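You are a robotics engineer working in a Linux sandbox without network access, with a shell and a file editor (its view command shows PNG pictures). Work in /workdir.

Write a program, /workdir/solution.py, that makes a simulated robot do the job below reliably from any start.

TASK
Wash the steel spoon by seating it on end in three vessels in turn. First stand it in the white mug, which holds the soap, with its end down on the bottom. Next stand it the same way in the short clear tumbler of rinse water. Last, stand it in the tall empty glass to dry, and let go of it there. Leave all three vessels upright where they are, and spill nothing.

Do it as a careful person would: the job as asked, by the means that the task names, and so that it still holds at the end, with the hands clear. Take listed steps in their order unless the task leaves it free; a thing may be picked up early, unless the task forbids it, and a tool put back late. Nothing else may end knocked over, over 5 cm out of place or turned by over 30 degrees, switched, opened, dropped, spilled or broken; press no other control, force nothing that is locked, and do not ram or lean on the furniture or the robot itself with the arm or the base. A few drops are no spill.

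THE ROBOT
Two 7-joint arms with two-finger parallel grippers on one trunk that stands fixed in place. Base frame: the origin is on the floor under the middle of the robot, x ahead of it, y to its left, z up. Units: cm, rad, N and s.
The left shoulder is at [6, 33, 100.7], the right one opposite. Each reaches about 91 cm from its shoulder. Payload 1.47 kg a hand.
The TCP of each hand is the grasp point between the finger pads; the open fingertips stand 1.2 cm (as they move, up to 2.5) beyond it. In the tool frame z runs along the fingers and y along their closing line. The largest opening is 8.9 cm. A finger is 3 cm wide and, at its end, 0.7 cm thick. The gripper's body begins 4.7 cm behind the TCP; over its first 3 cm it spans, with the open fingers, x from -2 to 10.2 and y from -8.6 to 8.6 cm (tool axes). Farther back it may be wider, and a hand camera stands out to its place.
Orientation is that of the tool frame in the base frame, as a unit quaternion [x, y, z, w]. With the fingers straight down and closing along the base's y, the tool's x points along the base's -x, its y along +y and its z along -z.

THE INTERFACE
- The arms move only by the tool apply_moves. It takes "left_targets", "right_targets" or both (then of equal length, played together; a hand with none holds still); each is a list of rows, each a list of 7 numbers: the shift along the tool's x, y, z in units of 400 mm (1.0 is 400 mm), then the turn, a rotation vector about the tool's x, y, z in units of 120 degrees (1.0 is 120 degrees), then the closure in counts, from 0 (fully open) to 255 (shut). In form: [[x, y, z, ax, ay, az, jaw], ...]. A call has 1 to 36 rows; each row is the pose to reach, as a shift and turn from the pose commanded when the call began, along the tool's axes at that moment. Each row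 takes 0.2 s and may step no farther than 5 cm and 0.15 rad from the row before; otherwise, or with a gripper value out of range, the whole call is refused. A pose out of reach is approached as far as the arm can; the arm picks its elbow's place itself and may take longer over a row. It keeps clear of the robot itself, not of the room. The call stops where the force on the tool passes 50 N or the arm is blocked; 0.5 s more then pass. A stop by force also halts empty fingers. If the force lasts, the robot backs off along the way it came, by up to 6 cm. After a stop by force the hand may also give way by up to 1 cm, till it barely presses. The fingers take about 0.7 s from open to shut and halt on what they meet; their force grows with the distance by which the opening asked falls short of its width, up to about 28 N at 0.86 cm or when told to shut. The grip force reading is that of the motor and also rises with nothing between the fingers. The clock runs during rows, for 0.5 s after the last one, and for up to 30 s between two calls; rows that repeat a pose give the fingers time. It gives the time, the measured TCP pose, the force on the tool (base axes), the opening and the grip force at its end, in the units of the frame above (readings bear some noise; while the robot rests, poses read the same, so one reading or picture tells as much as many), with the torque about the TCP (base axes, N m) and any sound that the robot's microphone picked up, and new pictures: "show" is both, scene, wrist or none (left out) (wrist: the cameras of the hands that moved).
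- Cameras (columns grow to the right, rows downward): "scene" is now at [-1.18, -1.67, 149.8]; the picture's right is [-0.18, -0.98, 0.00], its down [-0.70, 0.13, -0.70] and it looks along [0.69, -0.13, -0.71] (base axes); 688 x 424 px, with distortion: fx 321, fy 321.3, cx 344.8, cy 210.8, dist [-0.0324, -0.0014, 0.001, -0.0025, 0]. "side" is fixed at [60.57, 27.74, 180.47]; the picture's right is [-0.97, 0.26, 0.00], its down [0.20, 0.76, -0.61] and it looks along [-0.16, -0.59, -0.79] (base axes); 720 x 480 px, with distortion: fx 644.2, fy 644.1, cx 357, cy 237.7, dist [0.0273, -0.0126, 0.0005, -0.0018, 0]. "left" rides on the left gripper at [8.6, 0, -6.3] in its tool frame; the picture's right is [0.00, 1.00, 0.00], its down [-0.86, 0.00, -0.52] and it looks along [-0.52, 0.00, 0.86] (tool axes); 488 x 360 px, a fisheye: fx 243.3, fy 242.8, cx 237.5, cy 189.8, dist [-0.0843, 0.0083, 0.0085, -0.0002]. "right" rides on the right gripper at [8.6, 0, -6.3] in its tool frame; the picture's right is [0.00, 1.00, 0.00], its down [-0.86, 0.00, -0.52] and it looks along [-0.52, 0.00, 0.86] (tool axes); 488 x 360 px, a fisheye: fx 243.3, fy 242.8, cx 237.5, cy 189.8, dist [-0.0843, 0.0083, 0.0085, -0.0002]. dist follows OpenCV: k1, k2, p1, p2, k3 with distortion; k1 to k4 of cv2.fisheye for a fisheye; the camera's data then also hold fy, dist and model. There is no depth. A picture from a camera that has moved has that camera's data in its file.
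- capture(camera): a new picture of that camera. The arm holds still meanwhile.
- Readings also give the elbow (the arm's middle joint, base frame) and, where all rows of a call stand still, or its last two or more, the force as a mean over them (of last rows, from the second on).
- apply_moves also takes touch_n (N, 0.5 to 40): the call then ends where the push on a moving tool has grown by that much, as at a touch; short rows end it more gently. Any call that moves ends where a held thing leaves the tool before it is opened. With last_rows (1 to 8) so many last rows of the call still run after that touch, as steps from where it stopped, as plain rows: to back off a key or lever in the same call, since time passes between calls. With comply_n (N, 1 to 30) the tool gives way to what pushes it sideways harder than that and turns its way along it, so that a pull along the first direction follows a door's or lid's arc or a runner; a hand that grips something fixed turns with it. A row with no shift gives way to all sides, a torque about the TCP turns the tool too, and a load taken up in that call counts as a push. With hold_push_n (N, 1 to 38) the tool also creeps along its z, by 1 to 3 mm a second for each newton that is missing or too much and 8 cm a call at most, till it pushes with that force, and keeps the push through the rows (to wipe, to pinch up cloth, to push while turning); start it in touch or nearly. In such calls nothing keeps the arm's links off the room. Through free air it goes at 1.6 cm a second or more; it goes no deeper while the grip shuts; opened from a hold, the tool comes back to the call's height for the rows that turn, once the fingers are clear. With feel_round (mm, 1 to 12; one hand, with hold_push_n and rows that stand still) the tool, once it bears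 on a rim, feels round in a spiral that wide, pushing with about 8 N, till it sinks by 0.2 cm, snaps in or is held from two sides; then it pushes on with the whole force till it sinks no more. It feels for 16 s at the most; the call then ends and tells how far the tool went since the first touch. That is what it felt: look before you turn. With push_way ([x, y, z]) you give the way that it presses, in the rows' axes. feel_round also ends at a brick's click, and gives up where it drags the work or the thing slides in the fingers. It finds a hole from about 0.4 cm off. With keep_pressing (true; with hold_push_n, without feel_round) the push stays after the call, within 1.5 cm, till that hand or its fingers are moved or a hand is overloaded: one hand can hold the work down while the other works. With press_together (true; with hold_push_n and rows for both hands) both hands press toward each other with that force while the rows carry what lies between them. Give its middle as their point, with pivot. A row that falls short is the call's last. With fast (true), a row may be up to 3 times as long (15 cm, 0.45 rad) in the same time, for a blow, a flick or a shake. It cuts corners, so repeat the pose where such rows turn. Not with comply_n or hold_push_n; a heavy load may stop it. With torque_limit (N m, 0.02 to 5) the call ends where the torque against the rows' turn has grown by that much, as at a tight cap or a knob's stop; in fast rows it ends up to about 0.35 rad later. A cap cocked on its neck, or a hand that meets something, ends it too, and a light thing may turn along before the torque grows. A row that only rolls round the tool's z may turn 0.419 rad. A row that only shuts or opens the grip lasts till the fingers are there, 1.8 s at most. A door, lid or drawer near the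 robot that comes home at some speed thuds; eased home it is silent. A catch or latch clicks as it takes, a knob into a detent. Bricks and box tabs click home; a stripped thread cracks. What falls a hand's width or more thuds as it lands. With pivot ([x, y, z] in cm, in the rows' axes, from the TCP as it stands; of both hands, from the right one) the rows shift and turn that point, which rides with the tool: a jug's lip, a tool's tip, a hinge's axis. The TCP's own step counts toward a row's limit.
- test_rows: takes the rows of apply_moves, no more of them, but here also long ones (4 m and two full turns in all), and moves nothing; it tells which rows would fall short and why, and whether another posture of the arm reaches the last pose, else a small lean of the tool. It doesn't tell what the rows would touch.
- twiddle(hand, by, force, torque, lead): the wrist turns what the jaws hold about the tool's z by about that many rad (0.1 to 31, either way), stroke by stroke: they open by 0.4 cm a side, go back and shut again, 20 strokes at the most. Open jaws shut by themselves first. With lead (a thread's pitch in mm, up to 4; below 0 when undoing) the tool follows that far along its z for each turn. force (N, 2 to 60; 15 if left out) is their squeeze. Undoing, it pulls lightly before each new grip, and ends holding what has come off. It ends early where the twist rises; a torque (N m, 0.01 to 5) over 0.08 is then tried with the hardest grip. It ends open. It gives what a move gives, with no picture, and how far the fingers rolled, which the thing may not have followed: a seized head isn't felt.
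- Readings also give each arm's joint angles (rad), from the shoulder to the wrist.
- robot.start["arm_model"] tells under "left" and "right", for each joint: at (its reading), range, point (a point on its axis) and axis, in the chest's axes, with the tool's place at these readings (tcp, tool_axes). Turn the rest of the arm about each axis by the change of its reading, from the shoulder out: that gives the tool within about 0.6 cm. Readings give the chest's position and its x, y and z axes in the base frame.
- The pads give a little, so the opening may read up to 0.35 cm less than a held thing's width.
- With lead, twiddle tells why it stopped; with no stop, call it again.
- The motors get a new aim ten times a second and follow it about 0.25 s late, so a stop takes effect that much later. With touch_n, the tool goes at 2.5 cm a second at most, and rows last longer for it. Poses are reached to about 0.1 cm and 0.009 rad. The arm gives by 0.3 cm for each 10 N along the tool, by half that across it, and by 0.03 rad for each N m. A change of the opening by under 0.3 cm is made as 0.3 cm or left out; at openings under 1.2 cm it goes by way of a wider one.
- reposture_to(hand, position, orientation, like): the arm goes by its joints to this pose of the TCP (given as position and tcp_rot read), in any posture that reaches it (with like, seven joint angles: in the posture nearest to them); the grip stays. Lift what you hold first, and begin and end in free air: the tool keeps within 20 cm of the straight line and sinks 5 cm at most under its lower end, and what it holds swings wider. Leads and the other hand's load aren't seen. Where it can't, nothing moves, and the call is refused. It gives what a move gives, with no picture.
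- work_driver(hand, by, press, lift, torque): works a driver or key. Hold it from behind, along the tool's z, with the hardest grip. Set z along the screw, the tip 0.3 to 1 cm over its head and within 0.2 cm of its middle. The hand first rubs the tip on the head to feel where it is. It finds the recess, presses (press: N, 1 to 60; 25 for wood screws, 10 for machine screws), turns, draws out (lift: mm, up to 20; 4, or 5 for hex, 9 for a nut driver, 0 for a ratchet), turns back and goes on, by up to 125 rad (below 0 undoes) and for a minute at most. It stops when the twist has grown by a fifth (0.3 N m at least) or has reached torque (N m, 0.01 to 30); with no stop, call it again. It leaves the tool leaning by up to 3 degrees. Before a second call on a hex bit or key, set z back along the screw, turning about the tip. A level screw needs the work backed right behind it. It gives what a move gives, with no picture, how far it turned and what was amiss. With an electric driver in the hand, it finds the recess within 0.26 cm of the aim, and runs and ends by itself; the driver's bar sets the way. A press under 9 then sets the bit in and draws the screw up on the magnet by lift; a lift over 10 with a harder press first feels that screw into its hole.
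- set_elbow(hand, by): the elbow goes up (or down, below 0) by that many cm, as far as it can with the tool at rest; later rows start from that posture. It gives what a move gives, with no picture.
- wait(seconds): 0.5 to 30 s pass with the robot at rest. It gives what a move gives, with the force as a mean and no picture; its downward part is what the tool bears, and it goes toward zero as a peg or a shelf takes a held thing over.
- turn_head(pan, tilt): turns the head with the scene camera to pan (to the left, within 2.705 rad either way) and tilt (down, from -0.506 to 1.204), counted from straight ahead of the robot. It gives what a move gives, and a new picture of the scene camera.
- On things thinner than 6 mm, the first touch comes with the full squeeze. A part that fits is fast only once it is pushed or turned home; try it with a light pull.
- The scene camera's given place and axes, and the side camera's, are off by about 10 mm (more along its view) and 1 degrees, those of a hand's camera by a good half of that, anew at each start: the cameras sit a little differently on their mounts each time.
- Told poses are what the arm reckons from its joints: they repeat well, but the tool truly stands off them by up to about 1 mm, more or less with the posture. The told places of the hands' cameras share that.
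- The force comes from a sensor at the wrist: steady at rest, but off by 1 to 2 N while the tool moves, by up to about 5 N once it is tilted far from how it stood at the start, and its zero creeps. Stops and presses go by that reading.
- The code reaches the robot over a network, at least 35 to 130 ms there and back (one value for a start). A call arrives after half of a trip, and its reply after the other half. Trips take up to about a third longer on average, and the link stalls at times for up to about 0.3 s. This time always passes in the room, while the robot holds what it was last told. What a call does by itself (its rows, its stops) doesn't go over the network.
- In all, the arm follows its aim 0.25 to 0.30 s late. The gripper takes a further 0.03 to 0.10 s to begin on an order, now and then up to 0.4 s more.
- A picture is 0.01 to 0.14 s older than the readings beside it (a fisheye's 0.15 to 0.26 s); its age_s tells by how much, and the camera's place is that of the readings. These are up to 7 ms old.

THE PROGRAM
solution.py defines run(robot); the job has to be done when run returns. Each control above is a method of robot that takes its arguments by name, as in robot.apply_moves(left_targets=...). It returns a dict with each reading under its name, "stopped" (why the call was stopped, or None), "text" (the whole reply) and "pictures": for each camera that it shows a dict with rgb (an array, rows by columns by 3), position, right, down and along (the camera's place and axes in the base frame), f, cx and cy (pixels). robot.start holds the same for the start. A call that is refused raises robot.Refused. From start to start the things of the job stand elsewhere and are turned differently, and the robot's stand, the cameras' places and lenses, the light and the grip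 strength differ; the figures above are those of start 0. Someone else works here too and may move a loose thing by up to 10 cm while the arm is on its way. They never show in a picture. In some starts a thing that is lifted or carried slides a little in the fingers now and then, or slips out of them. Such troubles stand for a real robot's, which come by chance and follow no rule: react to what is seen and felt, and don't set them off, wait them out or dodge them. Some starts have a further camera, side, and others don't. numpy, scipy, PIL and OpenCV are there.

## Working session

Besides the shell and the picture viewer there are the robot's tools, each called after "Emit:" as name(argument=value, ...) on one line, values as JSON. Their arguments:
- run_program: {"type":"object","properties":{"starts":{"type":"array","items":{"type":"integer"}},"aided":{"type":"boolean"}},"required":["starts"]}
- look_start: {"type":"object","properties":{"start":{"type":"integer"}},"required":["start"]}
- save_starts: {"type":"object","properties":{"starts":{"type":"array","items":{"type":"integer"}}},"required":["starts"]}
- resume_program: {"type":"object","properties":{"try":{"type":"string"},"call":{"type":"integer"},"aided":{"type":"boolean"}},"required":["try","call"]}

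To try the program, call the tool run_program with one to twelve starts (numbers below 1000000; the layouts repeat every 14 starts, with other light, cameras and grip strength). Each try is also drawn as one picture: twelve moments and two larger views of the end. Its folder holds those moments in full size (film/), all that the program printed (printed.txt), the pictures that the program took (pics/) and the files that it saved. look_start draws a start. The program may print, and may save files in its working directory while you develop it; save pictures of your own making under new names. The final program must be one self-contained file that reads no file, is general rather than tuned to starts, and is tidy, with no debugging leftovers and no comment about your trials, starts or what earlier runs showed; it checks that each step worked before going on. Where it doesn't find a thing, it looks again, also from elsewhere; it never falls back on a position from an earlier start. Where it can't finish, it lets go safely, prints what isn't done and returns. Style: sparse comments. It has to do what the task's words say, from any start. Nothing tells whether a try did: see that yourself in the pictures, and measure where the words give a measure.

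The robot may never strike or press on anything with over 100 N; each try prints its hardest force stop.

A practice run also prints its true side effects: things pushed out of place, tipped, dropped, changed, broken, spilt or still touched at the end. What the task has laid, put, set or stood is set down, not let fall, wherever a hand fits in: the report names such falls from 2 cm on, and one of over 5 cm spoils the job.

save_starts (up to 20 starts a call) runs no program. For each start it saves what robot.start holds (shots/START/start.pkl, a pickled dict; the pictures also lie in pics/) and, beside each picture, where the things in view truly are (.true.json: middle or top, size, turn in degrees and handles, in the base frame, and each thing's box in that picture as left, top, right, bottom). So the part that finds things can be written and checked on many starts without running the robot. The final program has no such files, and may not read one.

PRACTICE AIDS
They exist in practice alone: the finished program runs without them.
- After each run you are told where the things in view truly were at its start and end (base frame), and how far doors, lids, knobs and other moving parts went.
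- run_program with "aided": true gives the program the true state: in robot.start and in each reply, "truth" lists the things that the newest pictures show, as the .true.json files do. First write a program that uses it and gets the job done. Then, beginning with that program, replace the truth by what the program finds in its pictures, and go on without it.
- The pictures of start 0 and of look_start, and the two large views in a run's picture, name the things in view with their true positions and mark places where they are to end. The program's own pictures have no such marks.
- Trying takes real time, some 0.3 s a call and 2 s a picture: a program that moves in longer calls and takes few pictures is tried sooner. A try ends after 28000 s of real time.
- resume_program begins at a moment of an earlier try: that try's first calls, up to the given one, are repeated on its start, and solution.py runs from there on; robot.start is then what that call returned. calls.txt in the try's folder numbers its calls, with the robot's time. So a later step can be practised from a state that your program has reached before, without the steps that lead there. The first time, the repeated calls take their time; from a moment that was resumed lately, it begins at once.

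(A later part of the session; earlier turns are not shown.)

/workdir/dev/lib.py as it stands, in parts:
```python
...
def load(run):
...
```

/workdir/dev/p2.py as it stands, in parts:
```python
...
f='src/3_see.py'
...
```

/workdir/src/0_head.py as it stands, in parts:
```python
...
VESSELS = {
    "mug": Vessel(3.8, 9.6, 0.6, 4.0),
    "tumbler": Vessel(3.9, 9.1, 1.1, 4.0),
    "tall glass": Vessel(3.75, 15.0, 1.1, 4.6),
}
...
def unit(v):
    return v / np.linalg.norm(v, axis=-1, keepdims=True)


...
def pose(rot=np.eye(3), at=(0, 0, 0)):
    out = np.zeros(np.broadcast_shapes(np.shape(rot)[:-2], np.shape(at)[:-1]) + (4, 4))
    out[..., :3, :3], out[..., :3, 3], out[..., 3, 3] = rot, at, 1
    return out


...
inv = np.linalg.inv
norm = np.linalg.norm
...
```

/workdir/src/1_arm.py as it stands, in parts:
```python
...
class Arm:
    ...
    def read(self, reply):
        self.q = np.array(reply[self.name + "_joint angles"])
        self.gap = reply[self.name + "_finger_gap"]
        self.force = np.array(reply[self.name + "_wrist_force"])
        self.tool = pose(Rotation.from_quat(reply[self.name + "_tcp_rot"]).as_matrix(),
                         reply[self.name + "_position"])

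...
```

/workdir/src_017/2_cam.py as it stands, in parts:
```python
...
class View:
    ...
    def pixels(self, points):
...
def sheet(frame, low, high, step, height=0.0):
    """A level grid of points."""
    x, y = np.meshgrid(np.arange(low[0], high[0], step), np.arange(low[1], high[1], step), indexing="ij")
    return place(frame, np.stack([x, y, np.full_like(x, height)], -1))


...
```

Emit:
run_program(starts=[48,50,54,55,56,57,58,59,60,61,62,63])

```text
start 48: the program ran to its end; ended at 311 s after 214 calls; force stops 0; side effects: none; picture: runs/021_start48/film.png
truly, at the start (base frame, cm): spoon middle [62.0, -9.0, 92.4], turned 180.0 degrees; mug middle [51.4, -35.3, 96.2], turned 7.0 degrees; tumbler middle [53.2, -20.0, 96.1], turned 96.0 degrees; tall glass middle [67.7, -29.8, 99.0], turned 114.0 degrees; black pot middle [55.6, 14.5, 96.8], turned -163.0 degrees
truly, at the end (base frame, cm): spoon middle [66.7, -31.5, 101.9], turned 73.0 degrees; mug middle [51.4, -35.3, 96.2], turned 7.0 degrees; tumbler middle [53.2, -20.0, 96.1], turned 96.0 degrees; tall glass middle [67.7, -29.8, 99.0], turned 114.0 degrees; black pot middle [55.6, 14.5, 96.8], turned -163.0 degrees; colander middle [80.3, 11.5, 98.5], turned -148.0 degrees; lid middle [81.2, -33.0, 111.7], turned -158.0 degrees; dishwasher power button middle [45.4, 1.0, 78.9], slid to -0.0 (shut 0.0, open 0.2); dishwasher program dial middle [44.5, -5.0, 79.5], turned to 0.0 degrees (shut 0.0, open 240.0); dressing bottle middle [81.2, -33.0, 101.9], turned -158.0 degrees
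truly, parts that move: dishwasher program dial turns from 0 (shut) to 240 (open) degrees: 0 at the start, 0 to 0 on the way, 0 at the end; dishwasher power button slides from 0 (shut) to 2 (open) mm: -0 at the start, -0 to -0 on the way, -0 at the end; dishwasher start button slides from 0 (shut) to 2 (open) mm: -0 at the start, -0 to -0 on the way, -0 at the end; tap spout turns from -60 (shut) to 60 (open) degrees: 14 at the start, 14 to 14 on the way, 14 at the end; upper light switch turns from 0 (shut) to 36 (open) degrees: 36 at the start, 36 to 36 on the way, 36 at the end
Done: standing the spoon in the mug.
Done: standing the spoon in the tumbler.
Done: standing the spoon in the tall glass.

start 50: the program ran to its end; ended at 273 s after 194 calls; force stops 0; side effects: none; picture: runs/021_start50/film.png
truly, at the start (base frame, cm): spoon middle [67.0, -9.0, 92.4], turned 180.0 degrees; mug middle [60.1, -37.8, 96.2], turned 34.0 degrees; tumbler middle [54.2, -20.6, 96.1], turned -173.0 degrees; tall glass middle [71.8, -23.3, 99.0], turned 10.0 degrees; pink dishcloth middle [51.7, 64.7, 92.8], its own corners [[55.3, 69.4, 92.2], [54.8, 69.7, 92.6], [53.4, 71.2, 92.6], [55.4, 69.6, 93.7]], 28% lying open
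truly, at the end (base frame, cm): spoon middle [72.5, -21.4, 101.9], turned -116.0 degrees; mug middle [60.1, -37.8, 96.2], turned 34.0 degrees; tumbler middle [54.2, -20.6, 96.1], turned -173.0 degrees; tall glass middle [71.8, -23.3, 99.0], turned 10.0 degrees; black pot middle [60.6, 14.5, 96.8], turned -163.0 degrees; colander middle [85.3, 11.5, 98.5], turned -148.0 degrees; dishwasher program dial middle [49.5, -5.0, 79.5], turned to 0.0 degrees (shut 0.0, open 240.0); lid middle [86.2, -33.0, 111.7], turned -158.0 degrees; lid middle [93.0, -17.0, 100.9], turned 180.0 degrees
truly, parts that move: dishwasher program dial turns from 0 (shut) to 240 (open) degrees: 0 at the start, 0 to 0 on the way, 0 at the end; dishwasher power button slides from 0 (shut) to 2 (open) mm: -0 at the start, -0 to -0 on the way, -0 at the end; far dish cupboard door turns from 0 (shut) to 88 (open) degrees: 0 at the start, 0 to 0 on the way, 0 at the end
Done: standing the spoon in the mug.
Done: standing the spoon in the tumbler.
Done: standing the spoon in the tall glass.

start 54: the program ran to its end; ended at 276 s after 186 calls; force stops 0; side effects: none; picture: runs/021_start54/film.png
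truly, at the start (base frame, cm): spoon middle [62.0, -4.0, 92.4], turned 180.0 degrees; mug middle [59.6, -30.8, 96.2], turned -176.0 degrees; tumbler middle [54.1, -17.0, 96.1], turned -166.0 degrees; tall glass middle [68.3, -14.4, 99.0], turned -48.0 degrees; black pot middle [55.6, 19.5, 96.8], turned -163.0 degrees
truly, at the end (base frame, cm): spoon middle [67.4, -15.4, 101.6], turned 54.0 degrees; mug middle [59.6, -30.8, 96.2], turned -176.0 degrees; tumbler middle [54.1, -17.0, 96.1], turned -166.0 degrees; tall glass middle [68.3, -14.4, 99.0], turned -48.0 degrees; black pot middle [55.6, 19.5, 96.8], turned -163.0 degrees; lid middle [81.2, -28.0, 111.7], turned -158.0 degrees; colander middle [80.3, 16.5, 98.5], turned -148.0 degrees; dishwasher program dial middle [44.5, 0.0, 79.5], turned to 0.0 degrees (shut 0.0, open 240.0)
truly, parts that move: dishwasher program dial turns from 0 (shut) to 240 (open) degrees: 0 at the start, 0 to 0 on the way, 0 at the end
Done: standing the spoon in the mug.
Done: standing the spoon in the tumbler.
Done: standing the spoon in the tall glass.

start 55: the program ran to its end; ended at 286 s after 191 calls; force stops 0; side effects: none; picture: runs/021_start55/film.png
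truly, at the start (base frame, cm): spoon middle [57.0, -9.0, 92.4], turned -180.0 degrees; mug middle [53.5, -33.4, 96.2], turned -98.0 degrees; tumbler middle [40.3, -36.5, 96.1], turned -84.0 degrees; tall glass middle [58.4, -19.7, 99.0], turned 169.0 degrees; black pot middle [50.6, 14.5, 96.8], turned -163.0 degrees
truly, at the end (base frame, cm): spoon middle [60.1, -18.3, 101.9], turned -136.0 degrees; mug middle [53.5, -33.4, 96.2], turned -98.0 degrees; tumbler middle [40.3, -36.5, 96.1], turned -84.0 degrees; tall glass middle [58.4, -19.7, 99.0], turned 169.0 degrees; black pot middle [50.6, 14.5, 96.8], turned -163.0 degrees; colander middle [75.3, 11.5, 98.5], turned -148.0 degrees; lid middle [76.2, -33.0, 111.7], turned -158.0 degrees; dishwasher power button middle [40.4, 1.0, 78.9], slid to -0.0 (shut 0.0, open 0.2); dishwasher program dial middle [39.5, -5.0, 79.5], turned to 0.0 degrees (shut 0.0, open 240.0); lid middle [83.0, -17.0, 100.9], turned 180.0 degrees
truly, parts that move: dishwasher start button slides from 0 (shut) to 2 (open) mm: -0 at the start, -0 to -0 on the way, -0 at the end; dishwasher program dial turns from 0 (shut) to 240 (open) degrees: 0 at the start, 0 to 0 on the way, 0 at the end; dishwasher power button slides from 0 (shut) to 2 (open) mm: -0 at the start, -0 to -0 on the way, -0 at the end; upper light switch turns from 0 (shut) to 36 (open) degrees: 36 at the start, 36 to 36 on the way, 36 at the end
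Done: standing the spoon in the mug.
Done: standing the spoon in the tumbler.
Done: standing the spoon in the tall glass.

start 56: the program ran to its end; ended at 266 s after 184 calls; force stops 0; side effects: none; picture: runs/021_start56/film.png
truly, at the start (base frame, cm): spoon middle [68.9, -17.5, 92.4], turned -6.0 degrees; mug middle [48.6, -27.3, 96.2], turned 85.0 degrees; tumbler middle [47.4, -12.6, 96.1], turned -142.0 degrees; tall glass middle [65.6, -30.2, 99.0], turned 144.0 degrees; black pot middle [55.6, 19.5, 96.8], turned -163.0 degrees
truly, at the end (base frame, cm): spoon middle [67.0, -29.0, 101.8], turned -133.0 degrees; mug middle [48.6, -27.3, 96.2], turned 85.0 degrees; tumbler middle [47.4, -12.6, 96.1], turned -142.0 degrees; tall glass middle [65.6, -30.2, 99.0], turned 143.0 degrees; black pot middle [55.6, 19.5, 96.8], turned -163.0 degrees; lid middle [81.2, -28.0, 111.7], turned -158.0 degrees; colander middle [80.3, 16.5, 98.5], turned -148.0 degrees; dressing bottle middle [81.2, -28.0, 101.9], turned -158.0 degrees; dishwasher power button middle [45.4, 6.0, 78.9], slid to -0.0 (shut 0.0, open 0.2); dishwasher start button middle [45.4, -28.0, 78.9], slid to -0.0 (shut 0.0, open 0.2)
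truly, parts that move: dishwasher program dial turns from 0 (shut) to 240 (open) degrees: 0 at the start, 0 to 0 on the way, 0 at the end; dishwasher power button slides from 0 (shut) to 2 (open) mm: -0 at the start, -0 to -0 on the way, -0 at the end; dishwasher start button slides from 0 (shut) to 2 (open) mm: -0 at the start, -0 to -0 on the way, -0 at the end
Done: standing the spoon in the mug.
Done: standing the spoon in the tumbler.
Done: standing the spoon in the tall glass.

start 57: the program ran to its end; ended at 253 s after 174 calls; force stops 0; side effects: none; picture: runs/021_start57/film.png
truly, at the start (base frame, cm): spoon middle [62.0, -9.0, 92.4], turned -180.0 degrees; mug middle [48.6, -31.1, 96.2], turned 97.0 degrees; tumbler middle [54.5, -17.5, 96.1], turned -70.0 degrees; tall glass middle [64.2, -36.8, 99.0], turned 179.0 degrees; black pot middle [55.6, 14.5, 96.8], turned -163.0 degrees
truly, at the end (base frame, cm): spoon middle [63.6, -38.8, 101.9], turned 76.0 degrees; mug middle [48.6, -31.1, 96.2], turned 97.0 degrees; tumbler middle [54.5, -17.5, 96.1], turned -70.0 degrees; tall glass middle [64.2, -36.8, 99.0], turned 179.0 degrees; black pot middle [55.6, 14.5, 96.8], turned -163.0 degrees; colander middle [80.3, 11.5, 98.5], turned -148.0 degrees; lid middle [81.2, -33.0, 111.7], turned -158.0 degrees; dishwasher power button middle [45.4, 1.0, 78.9], slid to -0.0 (shut 0.0, open 0.2); dressing bottle middle [81.2, -33.0, 101.9], turned -158.0 degrees; dishwasher program dial middle [44.5, -5.0, 79.5], turned to 0.0 degrees (shut 0.0, open 240.0); dishwasher start button middle [45.4, -33.0, 78.9], slid to -0.0 (shut 0.0, open 0.2)
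truly, parts that move: dishwasher program dial turns from 0 (shut) to 240 (open) degrees: 0 at the start, 0 to 0 on the way, 0 at the end; dishwasher power button slides from 0 (shut) to 2 (open) mm: -0 at the start, -0 to -0 on the way, -0 at the end; dishwasher start button slides from 0 (shut) to 2 (open) mm: -0 at the start, -0 to -0 on the way, -0 at the end; far dish cupboard door turns from 0 (shut) to 88 (open) degrees: 0 at the start, 0 to 0 on the way, 0 at the end
Done: standing the spoon in the mug.
Done: standing the spoon in the tumbler.
Done: standing the spoon in the tall glass.

start 58: the program ran to its end; ended at 269 s after 190 calls; force stops 0; side effects: none; picture: runs/021_start58/film.png
truly, at the start (base frame, cm): spoon middle [67.0, -4.0, 92.4], turned 180.0 degrees; mug middle [69.2, -33.1, 96.2], turned -13.0 degrees; tumbler middle [59.9, -20.3, 96.1], turned -9.0 degrees; tall glass middle [75.8, -13.6, 99.0], turned -122.0 degrees
truly, at the end (base frame, cm): spoon middle [76.8, -12.0, 101.9], turned -133.0 degrees; mug middle [69.2, -33.1, 96.2], turned -13.0 degrees; tumbler middle [59.9, -20.3, 96.1], turned -9.0 degrees; tall glass middle [75.8, -13.6, 99.0], turned -122.0 degrees; black pot middle [60.6, 19.5, 96.8], turned -163.0 degrees; dishwasher start button middle [50.4, -28.0, 78.9], slid to -0.0 (shut 0.0, open 0.2); dishwasher program dial middle [49.5, 0.0, 79.5], turned to 0.0 degrees (shut 0.0, open 240.0); dishwasher power button middle [50.4, 6.0, 78.9], slid to -0.0 (shut 0.0, open 0.2); lid middle [86.2, -28.0, 111.7], turned -158.0 degrees; colander middle [85.3, 16.5, 98.5], turned -148.0 degrees
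truly, parts that move: dishwasher start button slides from 0 (shut) to 2 (open) mm: -0 at the start, -0 to -0 on the way, -0 at the end; dishwasher program dial turns from 0 (shut) to 240 (open) degrees: 0 at the start, 0 to 0 on the way, 0 at the end; dishwasher power button slides from 0 (shut) to 2 (open) mm: -0 at the start, -0 to -0 on the way, -0 at the end; near dish cupboard door turns from 0 (shut) to 105 (open) degrees: 0 at the start, 0 to 0 on the way, 0 at the end
Done: standing the spoon in the mug.
Done: standing the spoon in the tumbler.
Done: standing the spoon in the tall glass.

start 59: the program ran to its end; ended at 356 s after 257 calls; force stops 0; side effects: none; picture: runs/021_start59/film.png
truly, at the start (base frame, cm): spoon middle [82.3, 14.1, 92.4], turned -173.0 degrees; mug middle [67.7, -9.8, 96.2], turned -5.0 degrees; tumbler middle [64.2, 10.2, 96.1], turned -94.0 degrees; tall glass middle [82.8, 2.4, 99.0], turned 53.0 degrees; freezer door middle [51.3, -49.9, 143.8], turned to 0.0 degrees (shut 0.0, open 78.0)
truly, at the end (base frame, cm): spoon middle [82.3, 0.3, 102.0], turned 78.0 degrees; mug middle [67.7, -9.8, 96.2], turned -5.0 degrees; tumbler middle [64.2, 10.2, 96.1], turned -94.0 degrees; tall glass middle [82.8, 2.4, 99.0], turned 53.0 degrees; black pot middle [70.6, 44.5, 96.8], turned -163.0 degrees; dishwasher start button middle [60.4, -3.0, 78.9], slid to -0.0 (shut 0.0, open 0.2); dishwasher power button middle [60.4, 31.0, 78.9], slid to -0.0 (shut 0.0, open 0.2); dishwasher program dial middle [59.5, 25.0, 79.5], turned to 0.0 degrees (shut 0.0, open 240.0); colander middle [95.3, 41.5, 98.5], turned -148.0 degrees
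truly, parts that move: freezer door turns from 0 (shut) to 78 (open) degrees: 0 at the start, 0 to 0 on the way, 0 at the end; dishwasher start button slides from 0 (shut) to 2 (open) mm: -0 at the start, -0 to -0 on the way, -0 at the end; dishwasher program dial turns from 0 (shut) to 240 (open) degrees: 0 at the start, 0 to 0 on the way, 0 at the end; dishwasher power button slides from 0 (shut) to 2 (open) mm: -0 at the start, -0 to -0 on the way, -0 at the end
Setback: the fingers did not get the spoon.
Done: standing the spoon in the mug.
Done: standing the spoon in the tumbler.
Done: standing the spoon in the tall glass.

start 60: the program ran to its end; ended at 317 s after 221 calls; force stops 0; side effects: none; picture: runs/021_start60/film.png
truly, at the start (base frame, cm): spoon middle [65.4, -23.5, 92.4], turned -13.0 degrees; mug middle [51.4, -37.0, 96.2], turned 101.0 degrees; tumbler middle [44.7, -13.1, 96.1], turned 27.0 degrees; tall glass middle [64.8, -35.2, 99.0], turned 158.0 degrees; black pot middle [50.6, 14.5, 96.8], turned -163.0 degrees
truly, at the end (base frame, cm): spoon middle [63.5, -36.9, 101.9], turned 52.0 degrees; mug middle [51.4, -37.0, 96.2], turned 101.0 degrees; tumbler middle [44.7, -13.1, 96.1], turned 27.0 degrees; tall glass middle [64.8, -35.2, 99.0], turned 157.0 degrees; black pot middle [50.6, 14.5, 96.8], turned -163.0 degrees; lid middle [76.2, -33.0, 111.7], turned -158.0 degrees; dressing bottle middle [76.2, -33.0, 101.9], turned -158.0 degrees; colander middle [75.3, 11.5, 98.5], turned -148.0 degrees; dishwasher program dial middle [39.5, -5.0, 79.5], turned to 0.0 degrees (shut 0.0, open 240.0); dishwasher power button middle [40.4, 1.0, 78.9], slid to -0.0 (shut 0.0, open 0.2)
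truly, parts that move: dishwasher program dial turns from 0 (shut) to 240 (open) degrees: 0 at the start, 0 to 0 on the way, 0 at the end; dishwasher power button slides from 0 (shut) to 2 (open) mm: -0 at the start, -0 to -0 on the way, -0 at the end; lower light switch turns from 0 (shut) to 36 (open) degrees: 36 at the start, 36 to 36 on the way, 36 at the end; near dish cupboard door turns from 0 (shut) to 105 (open) degrees: 0 at the start, 0 to 0 on the way, 0 at the end; far dish cupboard door turns from 0 (shut) to 88 (open) degrees: 0 at the start, 0 to 0 on the way, 0 at the end; upper light switch turns from 0 (shut) to 36 (open) degrees: 36 at the start, 36 to 36 on the way, 36 at the end
Done: standing the spoon in the mug.
Done: standing the spoon in the tumbler.
Done: standing the spoon in the tall glass.

start 61: the program ran to its end; ended at 437 s after 311 calls; force stops 0; side effects: none; picture: runs/021_start61/film.png
truly, at the start (base frame, cm): spoon middle [62.0, -4.0, 92.4], turned 180.0 degrees; mug middle [62.1, -33.5, 96.2], turned -19.0 degrees; tumbler middle [56.1, -19.6, 96.1], turned 170.0 degrees; tall glass middle [71.0, -13.8, 99.0], turned 174.0 degrees; black pot middle [55.6, 19.5, 96.8], turned -163.0 degrees
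truly, at the end (base frame, cm): spoon middle [71.4, -11.9, 101.9], turned -103.0 degrees; mug middle [62.1, -33.5, 96.2], turned -19.0 degrees; tumbler middle [56.1, -19.6, 96.1], turned 170.0 degrees; tall glass middle [71.0, -13.8, 99.0], turned 174.0 degrees; black pot middle [55.6, 19.5, 96.8], turned -163.0 degrees; lid middle [81.2, -28.0, 111.7], turned -158.0 degrees; colander middle [80.3, 16.5, 98.5], turned -148.0 degrees; dressing bottle middle [81.2, -28.0, 101.9], turned -158.0 degrees; dishwasher program dial middle [44.5, 0.0, 79.5], turned to 0.0 degrees (shut 0.0, open 240.0); dishwasher power button middle [45.4, 6.0, 78.9], slid to -0.0 (shut 0.0, open 0.2)
truly, parts that move: dishwasher start button slides from 0 (shut) to 2 (open) mm: -0 at the start, -0 to -0 on the way, -0 at the end; dishwasher program dial turns from 0 (shut) to 240 (open) degrees: 0 at the start, 0 to 0 on the way, 0 at the end; dishwasher power button slides from 0 (shut) to 2 (open) mm: -0 at the start, -0 to -0 on the way, -0 at the end; far dish cupboard door turns from 0 (shut) to 88 (open) degrees: 0 at the start, 0 to 0 on the way, 0 at the end
Setback: the spoon slipped out.
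Setback: the spoon slipped out.
Done: standing the spoon in the mug.
Done: standing the spoon in the tumbler.
Done: standing the spoon in the tall glass.

start 62: the program ran to its end; ended at 434 s after 284 calls; force stops 0; side effects: none; picture: runs/021_start62/film.png
truly, at the start (base frame, cm): spoon middle [62.0, -9.0, 92.4], turned 180.0 degrees; mug middle [51.4, -35.3, 96.2], turned 7.0 degrees; tumbler middle [53.2, -20.0, 96.1], turned 96.0 degrees; tall glass middle [67.7, -29.8, 99.0], turned 114.0 degrees; black pot middle [55.6, 14.5, 96.8], turned -163.0 degrees
truly, at the end (base frame, cm): spoon middle [66.7, -31.6, 101.9], turned 64.0 degrees; mug middle [51.4, -35.3, 96.2], turned 7.0 degrees; tumbler middle [53.2, -20.0, 96.1], turned 96.0 degrees; tall glass middle [67.7, -29.8, 99.0], turned 114.0 degrees; black pot middle [55.6, 14.5, 96.8], turned -163.0 degrees; lid middle [81.2, -33.0, 111.7], turned -158.0 degrees; dressing bottle middle [81.2, -33.0, 101.9], turned -158.0 degrees; dishwasher start button middle [45.4, -33.0, 78.9], slid to -0.0 (shut 0.0, open 0.2); dishwasher program dial middle [44.5, -5.0, 79.5], turned to 0.0 degrees (shut 0.0, open 240.0); dishwasher power button middle [45.4, 1.0, 78.9], slid to -0.0 (shut 0.0, open 0.2); colander middle [80.3, 11.5, 98.5], turned -148.0 degrees
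truly, parts that move: dishwasher program dial turns from 0 (shut) to 240 (open) degrees: 0 at the start, 0 to 0 on the way, 0 at the end; dishwasher power button slides from 0 (shut) to 2 (open) mm: -0 at the start, -0 to -0 on the way, -0 at the end; dishwasher start button slides from 0 (shut) to 2 (open) mm: -0 at the start, -0 to -0 on the way, -0 at the end; near dish cupboard door turns from 0 (shut) to 105 (open) degrees: 0 at the start, 0 to 0 on the way, 0 at the end; lower light switch turns from 0 (shut) to 36 (open) degrees: 36 at the start, 36 to 36 on the way, 36 at the end; upper light switch turns from 0 (shut) to 36 (open) degrees: 36 at the start, 36 to 36 on the way, 36 at the end
Setback: the fingers did not get the spoon.
Done: standing the spoon in the mug.
Done: standing the spoon in the tumbler.
Done: standing the spoon in the tall glass.

start 63: the program ran to its end; ended at 251 s after 174 calls; force stops 0; side effects: none; picture: runs/021_start63/film.png
truly, at the start (base frame, cm): spoon middle [62.0, -4.0, 92.4], turned 180.0 degrees; mug middle [53.7, -32.9, 96.2], turned 132.0 degrees; tumbler middle [56.8, -18.8, 96.1], turned -145.0 degrees; tall glass middle [77.2, -15.6, 99.0], turned 6.0 degrees
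truly, at the end (base frame, cm): spoon middle [78.2, -13.9, 101.9], turned -121.0 degrees; mug middle [53.7, -32.9, 96.2], turned 132.0 degrees; tumbler middle [56.8, -18.8, 96.1], turned -145.0 degrees; tall glass middle [77.2, -15.6, 99.0], turned 6.0 degrees; black pot middle [55.6, 19.5, 96.8], turned -163.0 degrees; lid middle [81.2, -28.0, 111.7], turned -158.0 degrees; dressing bottle middle [81.2, -28.0, 101.9], turned -158.0 degrees; dishwasher program dial middle [44.5, 0.0, 79.5], turned to 0.0 degrees (shut 0.0, open 240.0)
truly, parts that move: dishwasher start button slides from 0 (shut) to 2 (open) mm: -0 at the start, -0 to -0 on the way, -0 at the end; dishwasher program dial turns from 0 (shut) to 240 (open) degrees: 0 at the start, 0 to 0 on the way, 0 at the end; dishwasher power button slides from 0 (shut) to 2 (open) mm: -0 at the start, -0 to -0 on the way, -0 at the end; upper light switch turns from 0 (shut) to 36 (open) degrees: 36 at the start, 36 to 36 on the way, 36 at the end
Done: standing the spoon in the mug.
Done: standing the spoon in the tumbler.
Done: standing the spoon in the tall glass.
```

```bash
cd /workdir; cmp solution.py dev/sol_021.py && cmp solution.py runs/021_start48/solution.py && echo same; ls runs/021_start48 ; ls runs/021_start48/pics | grep png | tr '\n' ' '; grep -c "capture\|turn_head" runs/021_start48/calls.txt; cat runs/021_start48/pics/$(ls runs/021_start48/pics | grep json | tail -1); head -3 runs/021_start48/calls.txt
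```

```text
same
calls.txt
film
film.png
pics
printed.txt
solution.py
000_left.png 000_right.png 000_scene.png 000_side.png 001_scene.png 005_left.png 010_left.png 015_left.png 021_left.png 026_left.png 033_right.png 040_right.png 046_right.png 057_right.png 058_scene.png 064_scene.png 065_left.png 066_right.png 071_scene.png 072_left.png 073_right.png 097_scene.png 098_left.png 099_right.png 101_scene.png 102_left.png 103_right.png 137_scene.png 138_left.png 139_right.png 141_scene.png 142_left.png 143_right.png 149_scene.png 150_left.png 151_right.png 172_scene.png 173_left.png 174_right.png 176_scene.png 177_left.png 178_right.png 184_scene.png 185_left.png 186_right.png 199_scene.png 200_left.png 201_right.png 203_scene.png 204_left.png 205_right.png 211_scene.png 212_left.png 213_right.png 231_scene.png 232_left.png 52
{"position": [78.65, 22.44, 124.85], "right": [-0.5695, -0.0561, 0.8201], "down": [-0.7043, 0.5478, -0.4515], "along": [-0.424, -0.8347, -0.3515], "f": 243.3, "cx": 237.5, "cy": 189.8, "fy": 242.8, "dist": [-0.0843, 0.0083, 0.0085, -0.0002], "model": "fisheye", "age_s": 0.198}1 1.9 s turn_head
2 3.5 s reposture_to
3 4.9 s reposture_to
```

View /workdir/runs/021_start61/film.png

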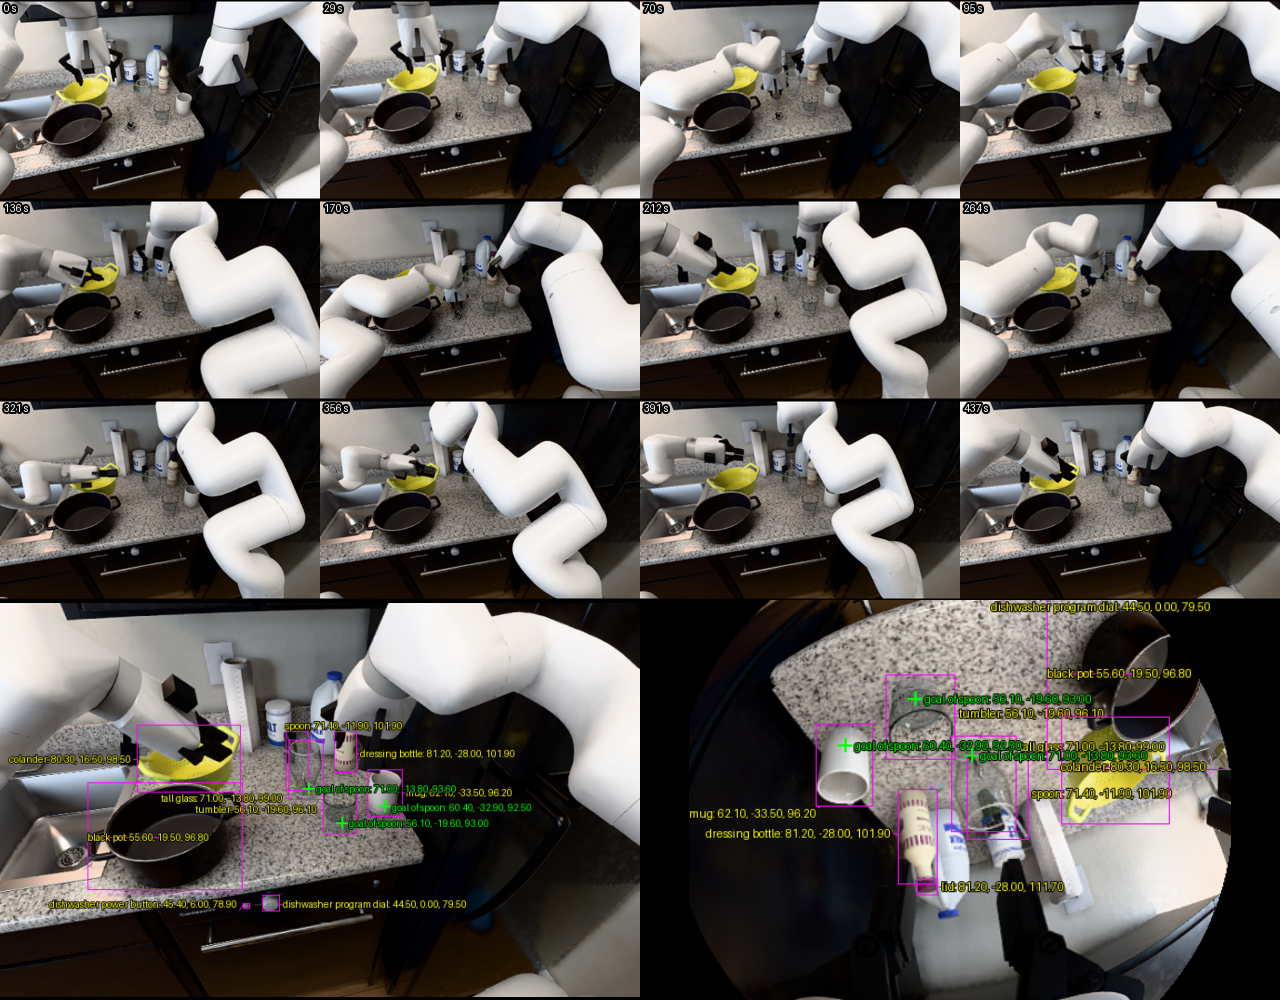

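```bash
cd /workdir/dev; cat > v1.py <<'EOF'
import sys,glob,json,os,numpy as np,cv2
sys.dont_write_bytecode=True
sys.path.insert(0,'/workdir'); import solution as S
T={48:[(51.4,-35.3),(53.2,-20),(67.7,-29.8)],50:[(60.1,-37.8),(54.2,-20.6),(71.8,-23.3)],54:[(59.6,-30.8),(54.1,-17),(68.3,-14.4)],
55:[(53.5,-33.4),(40.3,-36.5),(58.4,-19.7)],56:[(48.6,-27.3),(47.4,-12.6),(65.6,-30.2)],57:[(48.6,-31.1),(54.5,-17.5),(64.2,-36.8)],
58:[(69.2,-33.1),(59.9,-20.3),(75.8,-13.6)],59:[(67.7,-9.8),(64.2,10.2),(82.8,2.4)],60:[(51.4,-37),(44.7,-13.1),(64.8,-35.2)],
61:[(62.1,-33.5),(56.1,-19.6),(71,-13.8)],62:[(51.4,-35.3),(53.2,-20),(67.7,-29.8)],63:[(53.7,-32.9),(56.8,-18.8),(77.2,-15.6)]}
class V(S.View):
    def __init__(s,f):
        s.name=f.split('_')[-1][:-4]; s.lens=p=json.load(open(f[:-4]+'.json')); s.errors=np.zeros((3,13)); s.play=np.zeros((6,13))
        s.told=S.pose(S.Rotation.from_matrix(np.column_stack([p[k] for k in('right','down','along')])).as_matrix(),p['position']); s.im=cv2.imread(f)
def crop(v,at,W=210,H=300):
    ray=S.unit(at-v.told[:3,3]); r=S.unit(np.cross(ray,S.Z)); u=np.cross(r,ray)
    a,b=np.meshgrid(np.linspace(-9.1,9.1,W),np.linspace(13,-13,H))
    uv=v.pixels(at+a[...,None]*r+b[...,None]*u)
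    return cv2.remap(v.im,uv,None,cv2.INTER_CUBIC)
rows=[]
for st,ves in T.items():
    d=f'/workdir/runs/021_start{st}'; calls=[l.split()[-1] for l in open(d+'/calls.txt')]
    pics=[f for f in sorted(glob.glob(d+'/pics/*.png')) if not os.path.basename(f).startswith('000')]
    idx=[i for i,c in enumerate(calls) if c in('capture','turn_head')]; assert len(idx)==len(pics)
    P=dict(zip(idx,pics))
    seats=[i for i in range(len(calls)) if calls[i-1:i+4]==['apply_moves','wait']+['capture']*3]
    row=[];txt=[]
    for i,xy,(n,vs) in zip(seats,ves,S.VESSELS.items()):
        vw=[V(P[i+k]) for k in(2,3)]; at=np.array([*xy,S.COUNTER+9.5])
        tcp=[(v.told@S.inv(S.HAND_CAMERA)@S.pose(at=.8*S.Z))[:3,3] for v in vw]
        h=int(np.argmin([np.linalg.norm(t[:2]-xy) for t in tcp]))
        txt.append(f'{n}: {vw[h].name} off {np.linalg.norm(tcp[h][:2]-xy):.1f} grip above floor {tcp[h][2]-S.COUNTER-vs.floor:.1f}')
        c=crop(vw[1-h],at); cv2.putText(c,f'{st} {n}',(3,14),0,.5,(0,255,0),1); row.append(c)
    print(st,len(seats),' | '.join(txt)); rows.append(np.hstack(row))
for k in(0,1): cv2.imwrite(f'seat{k}.png',np.vstack([np.hstack(rows[6*k+2*j:6*k+2*j+2]) for j in range(3)]))
EOF
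python3 v1.py
```

```text
48 3 mug: right off 1.9 grip above floor 17.0 | tumbler: right off 0.6 grip above floor 17.0 | tall glass: right off 0.3 grip above floor 17.0
50 3 mug: right off 2.1 grip above floor 16.5 | tumbler: right off 1.5 grip above floor 16.2 | tall glass: right off 2.2 grip above floor 16.1
54 3 mug: right off 1.9 grip above floor 16.7 | tumbler: right off 0.5 grip above floor 16.7 | tall glass: right off 0.2 grip above floor 16.8
55 3 mug: right off 1.6 grip above floor 17.1 | tumbler: right off 0.2 grip above floor 17.1 | tall glass: right off 0.0 grip above floor 17.1
56 3 mug: left off 1.9 grip above floor 16.6 | tumbler: left off 0.3 grip above floor 16.7 | tall glass: left off 1.7 grip above floor 16.5
57 3 mug: right off 2.0 grip above floor 16.7 | tumbler: right off 0.2 grip above floor 16.9 | tall glass: right off 0.4 grip above floor 16.9
58 3 mug: right off 1.8 grip above floor 16.6 | tumbler: right off 1.6 grip above floor 16.8 | tall glass: right off 0.7 grip above floor 16.8
59 3 mug: right off 1.8 grip above floor 17.2 | tumbler: right off 0.4 grip above floor 17.1 | tall glass: right off 1.8 grip above floor 17.1
60 3 mug: right off 1.8 grip above floor 16.9 | tumbler: right off 0.1 grip above floor 16.9 | tall glass: right off 0.5 grip above floor 16.9
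61 3 mug: right off 2.3 grip above floor 17.1 | tumbler: right off 0.8 grip above floor 17.1 | tall glass: right off 0.4 grip above floor 17.1
62 3 mug: right off 1.6 grip above floor 16.8 | tumbler: right off 0.1 grip above floor 17.7 | tall glass: right off 0.4 grip above floor 17.8
63 3 mug: right off 2.2 grip above floor 16.9 | tumbler: right off 0.3 grip above floor 16.9 | tall glass: right off 0.2 grip above floor 16.9
```

View /workdir/dev/seat0.png

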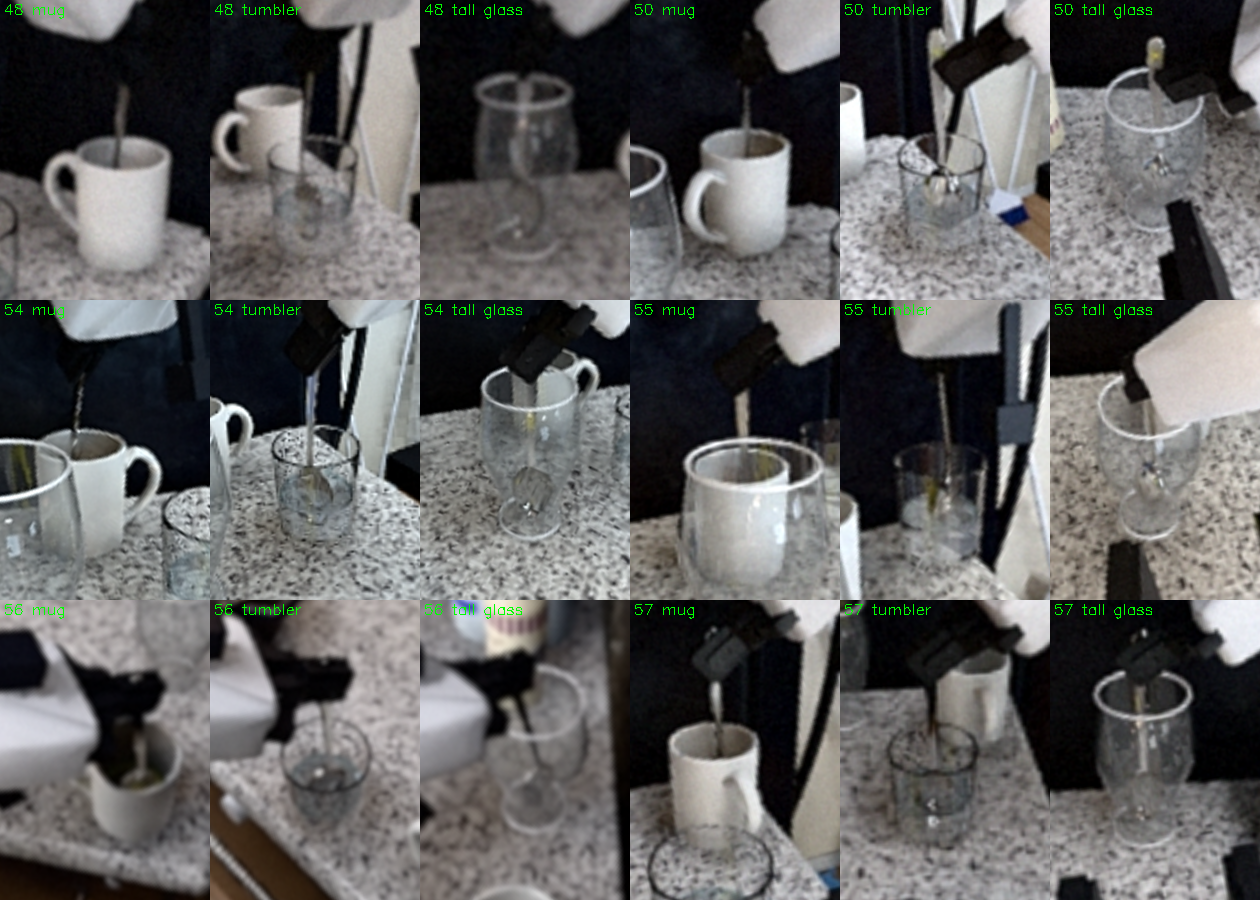

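View /workdir/dev/seat1.png

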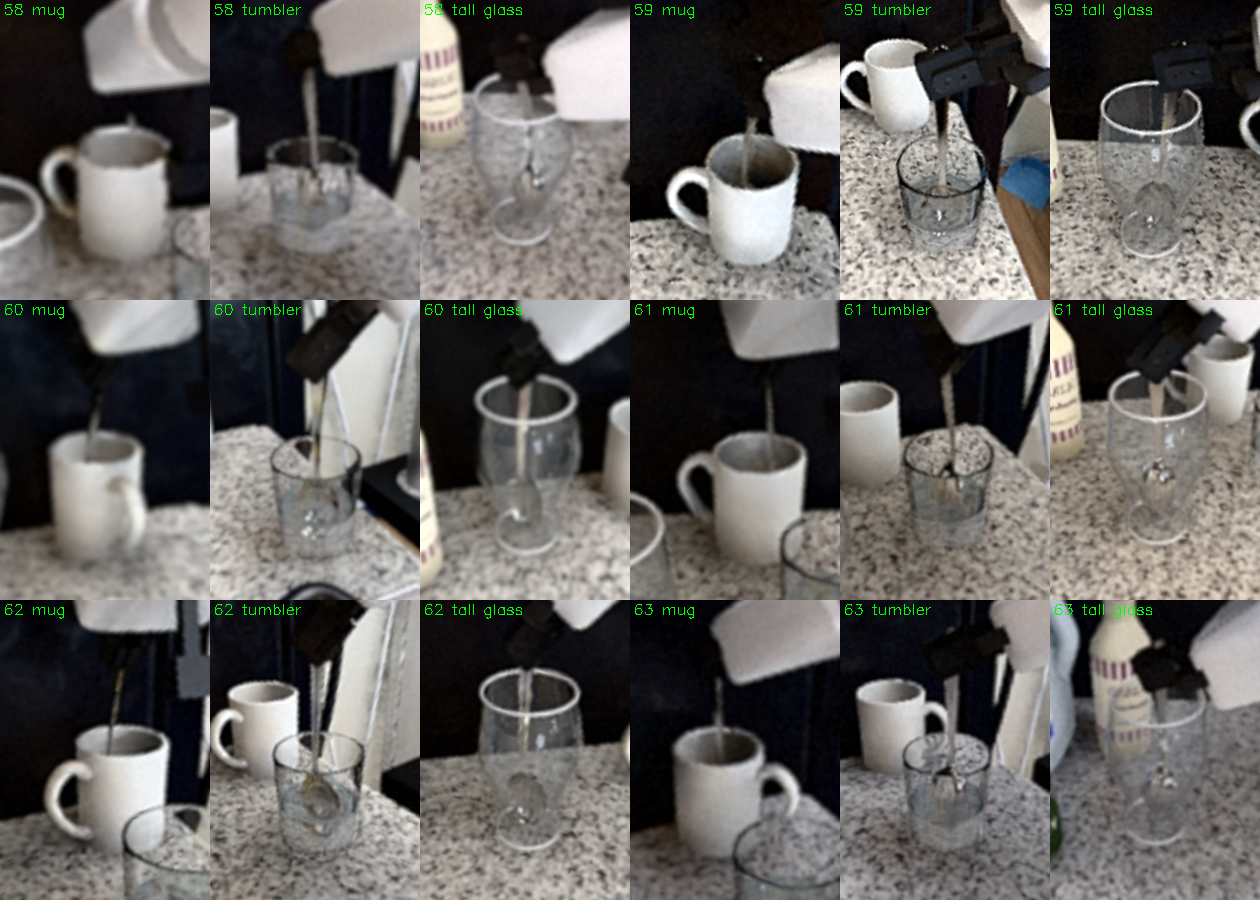

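```bash
cd /workdir/dev; cat > v2.py <<'EOF'
exec(open('v1.py').read().split('rows=[]')[0])
rows=[]
for st,xy in ((59,(82.3,14.1)),(62,(62,-9)),(61,(62,-4))):
    d=f'/workdir/runs/021_start{st}'; L=[l.split() for l in open(d+'/calls.txt')]; calls=[l[-1] for l in L]
    pics=[f for f in sorted(glob.glob(d+'/pics/*.png')) if not os.path.basename(f).startswith('000')]
    P=dict(zip([i for i,c in enumerate(calls) if c in('capture','turn_head')],pics))
    print(st,''.join({'apply_moves':'A','capture':'c','reposture_to':'.','wait':'w','turn_head':'h'}[c] for c in calls))
    tri=[i for i in range(len(calls)) if calls[i:i+3]==['capture']*3]
    print([L[i][1] for i in tri])
    row=[]
    for i in tri[:2]:
        for k in (1,2):
            v=V(P[i+k]); g=S.sheet(S.pose(at=(*xy,S.COUNTER+.8)),(-18,-16),(18,16),.1)[::-1,::-1]
            c=cv2.remap(v.im,v.pixels(g),None,cv2.INTER_CUBIC); cv2.drawMarker(c,(160,180),(0,0,255),0,10); cv2.putText(c,f'{st} {v.name} {L[i][1]}s',(3,14),0,.5,(0,255,0),1); row.append(c)
    rows.append(np.hstack(row))
cv2.imwrite('setb.png',np.vstack(rows))
EOF
python3 v2.py
```

```text
59 h......wc.......wc...wc.........wc..wc..wc.wc.wc..wcc.....wA..cccAAAcccAAA...wc...wc..wc.wc..wc.......wc.wc......wc........wccA...cccAAAcccAAAA............AcccAcccAAAAA..w........AcccAcccAAAwcccA.w...AcccAcccAAAwcccA.w.....AcccAcccAAAwcccAAAAA......wcc..w.w
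['84.0', '92.7', '173.6', '182.1', '211.9', '213.5', '244.0', '245.8', '262.1', '274.7', '276.4', '293.1', '307.7', '309.4', '327.9']
62 h..wc..wc..wc...wc..wc....wc...wc.wc.......wccA...cccAAAcccA....wc.wc........wc.....wc..wc.....wc..wc.wc.....wcc........wA.....cccAAAcccAAAA............AcccAcccAAAAAA...w..................AcccAcccAAAAA....w..AcccAcccAAAwcccA..w...AcccAcccAAAwcccA..w.....AcccAcccAAAwcccAAA..wcc....w.w
['74.3', '83.6', '188.3', '197.5', '233.3', '235.2', '287.4', '289.3', '318.2', '320.2', '337.3', '352.7', '354.6', '371.1', '387.4', '389.3', '408.8']
61 h.....wc....wc..wc.....wc..wc.wc.wc..wc..wccA...cccAAAcccAAAA...wc.wc...wc.wc...wc..wc......wc...wc...........wccA..cccAAAcccAAAA...wc..wc..wc..wc...wc....wc....wc.wc......wccA...cccAAAcccAAAA................AcccAcccAAAAA...w.......AcccAcccAAAwcccA..w...AcccAcccAAAwcccA.w......AcccAcccAAAwcccAAA....wcc...w...w
['70.3', '79.0', '160.8', '170.5', '241.5', '249.8', '284.5', '286.3', '319.0', '320.9', '338.4', '354.2', '356.0', '372.5', '388.9', '390.7', '410.2']
```

View /workdir/dev/setb.png

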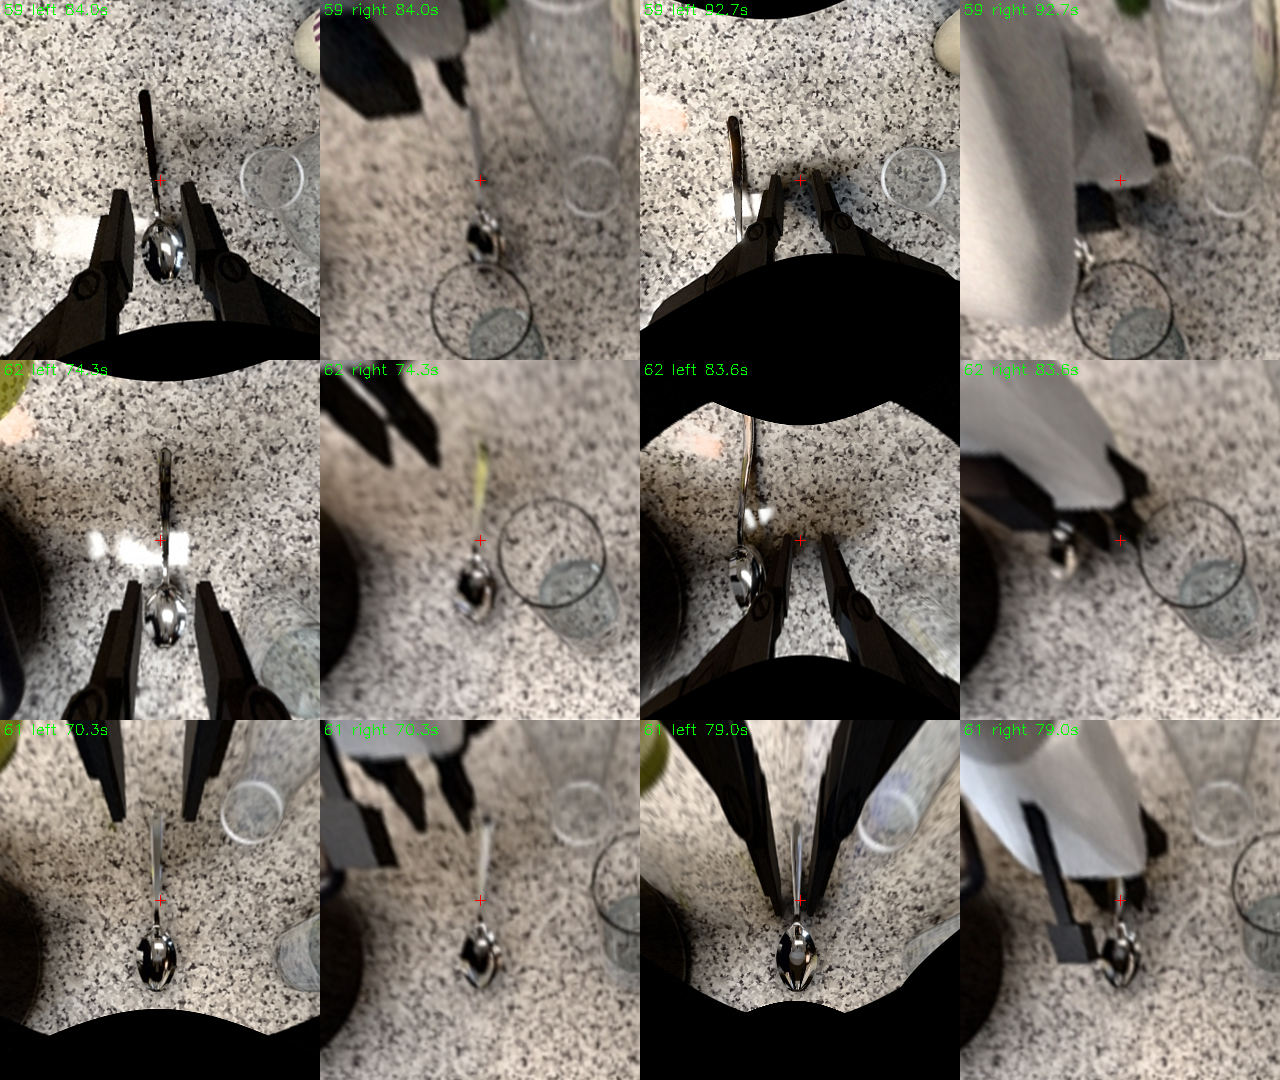

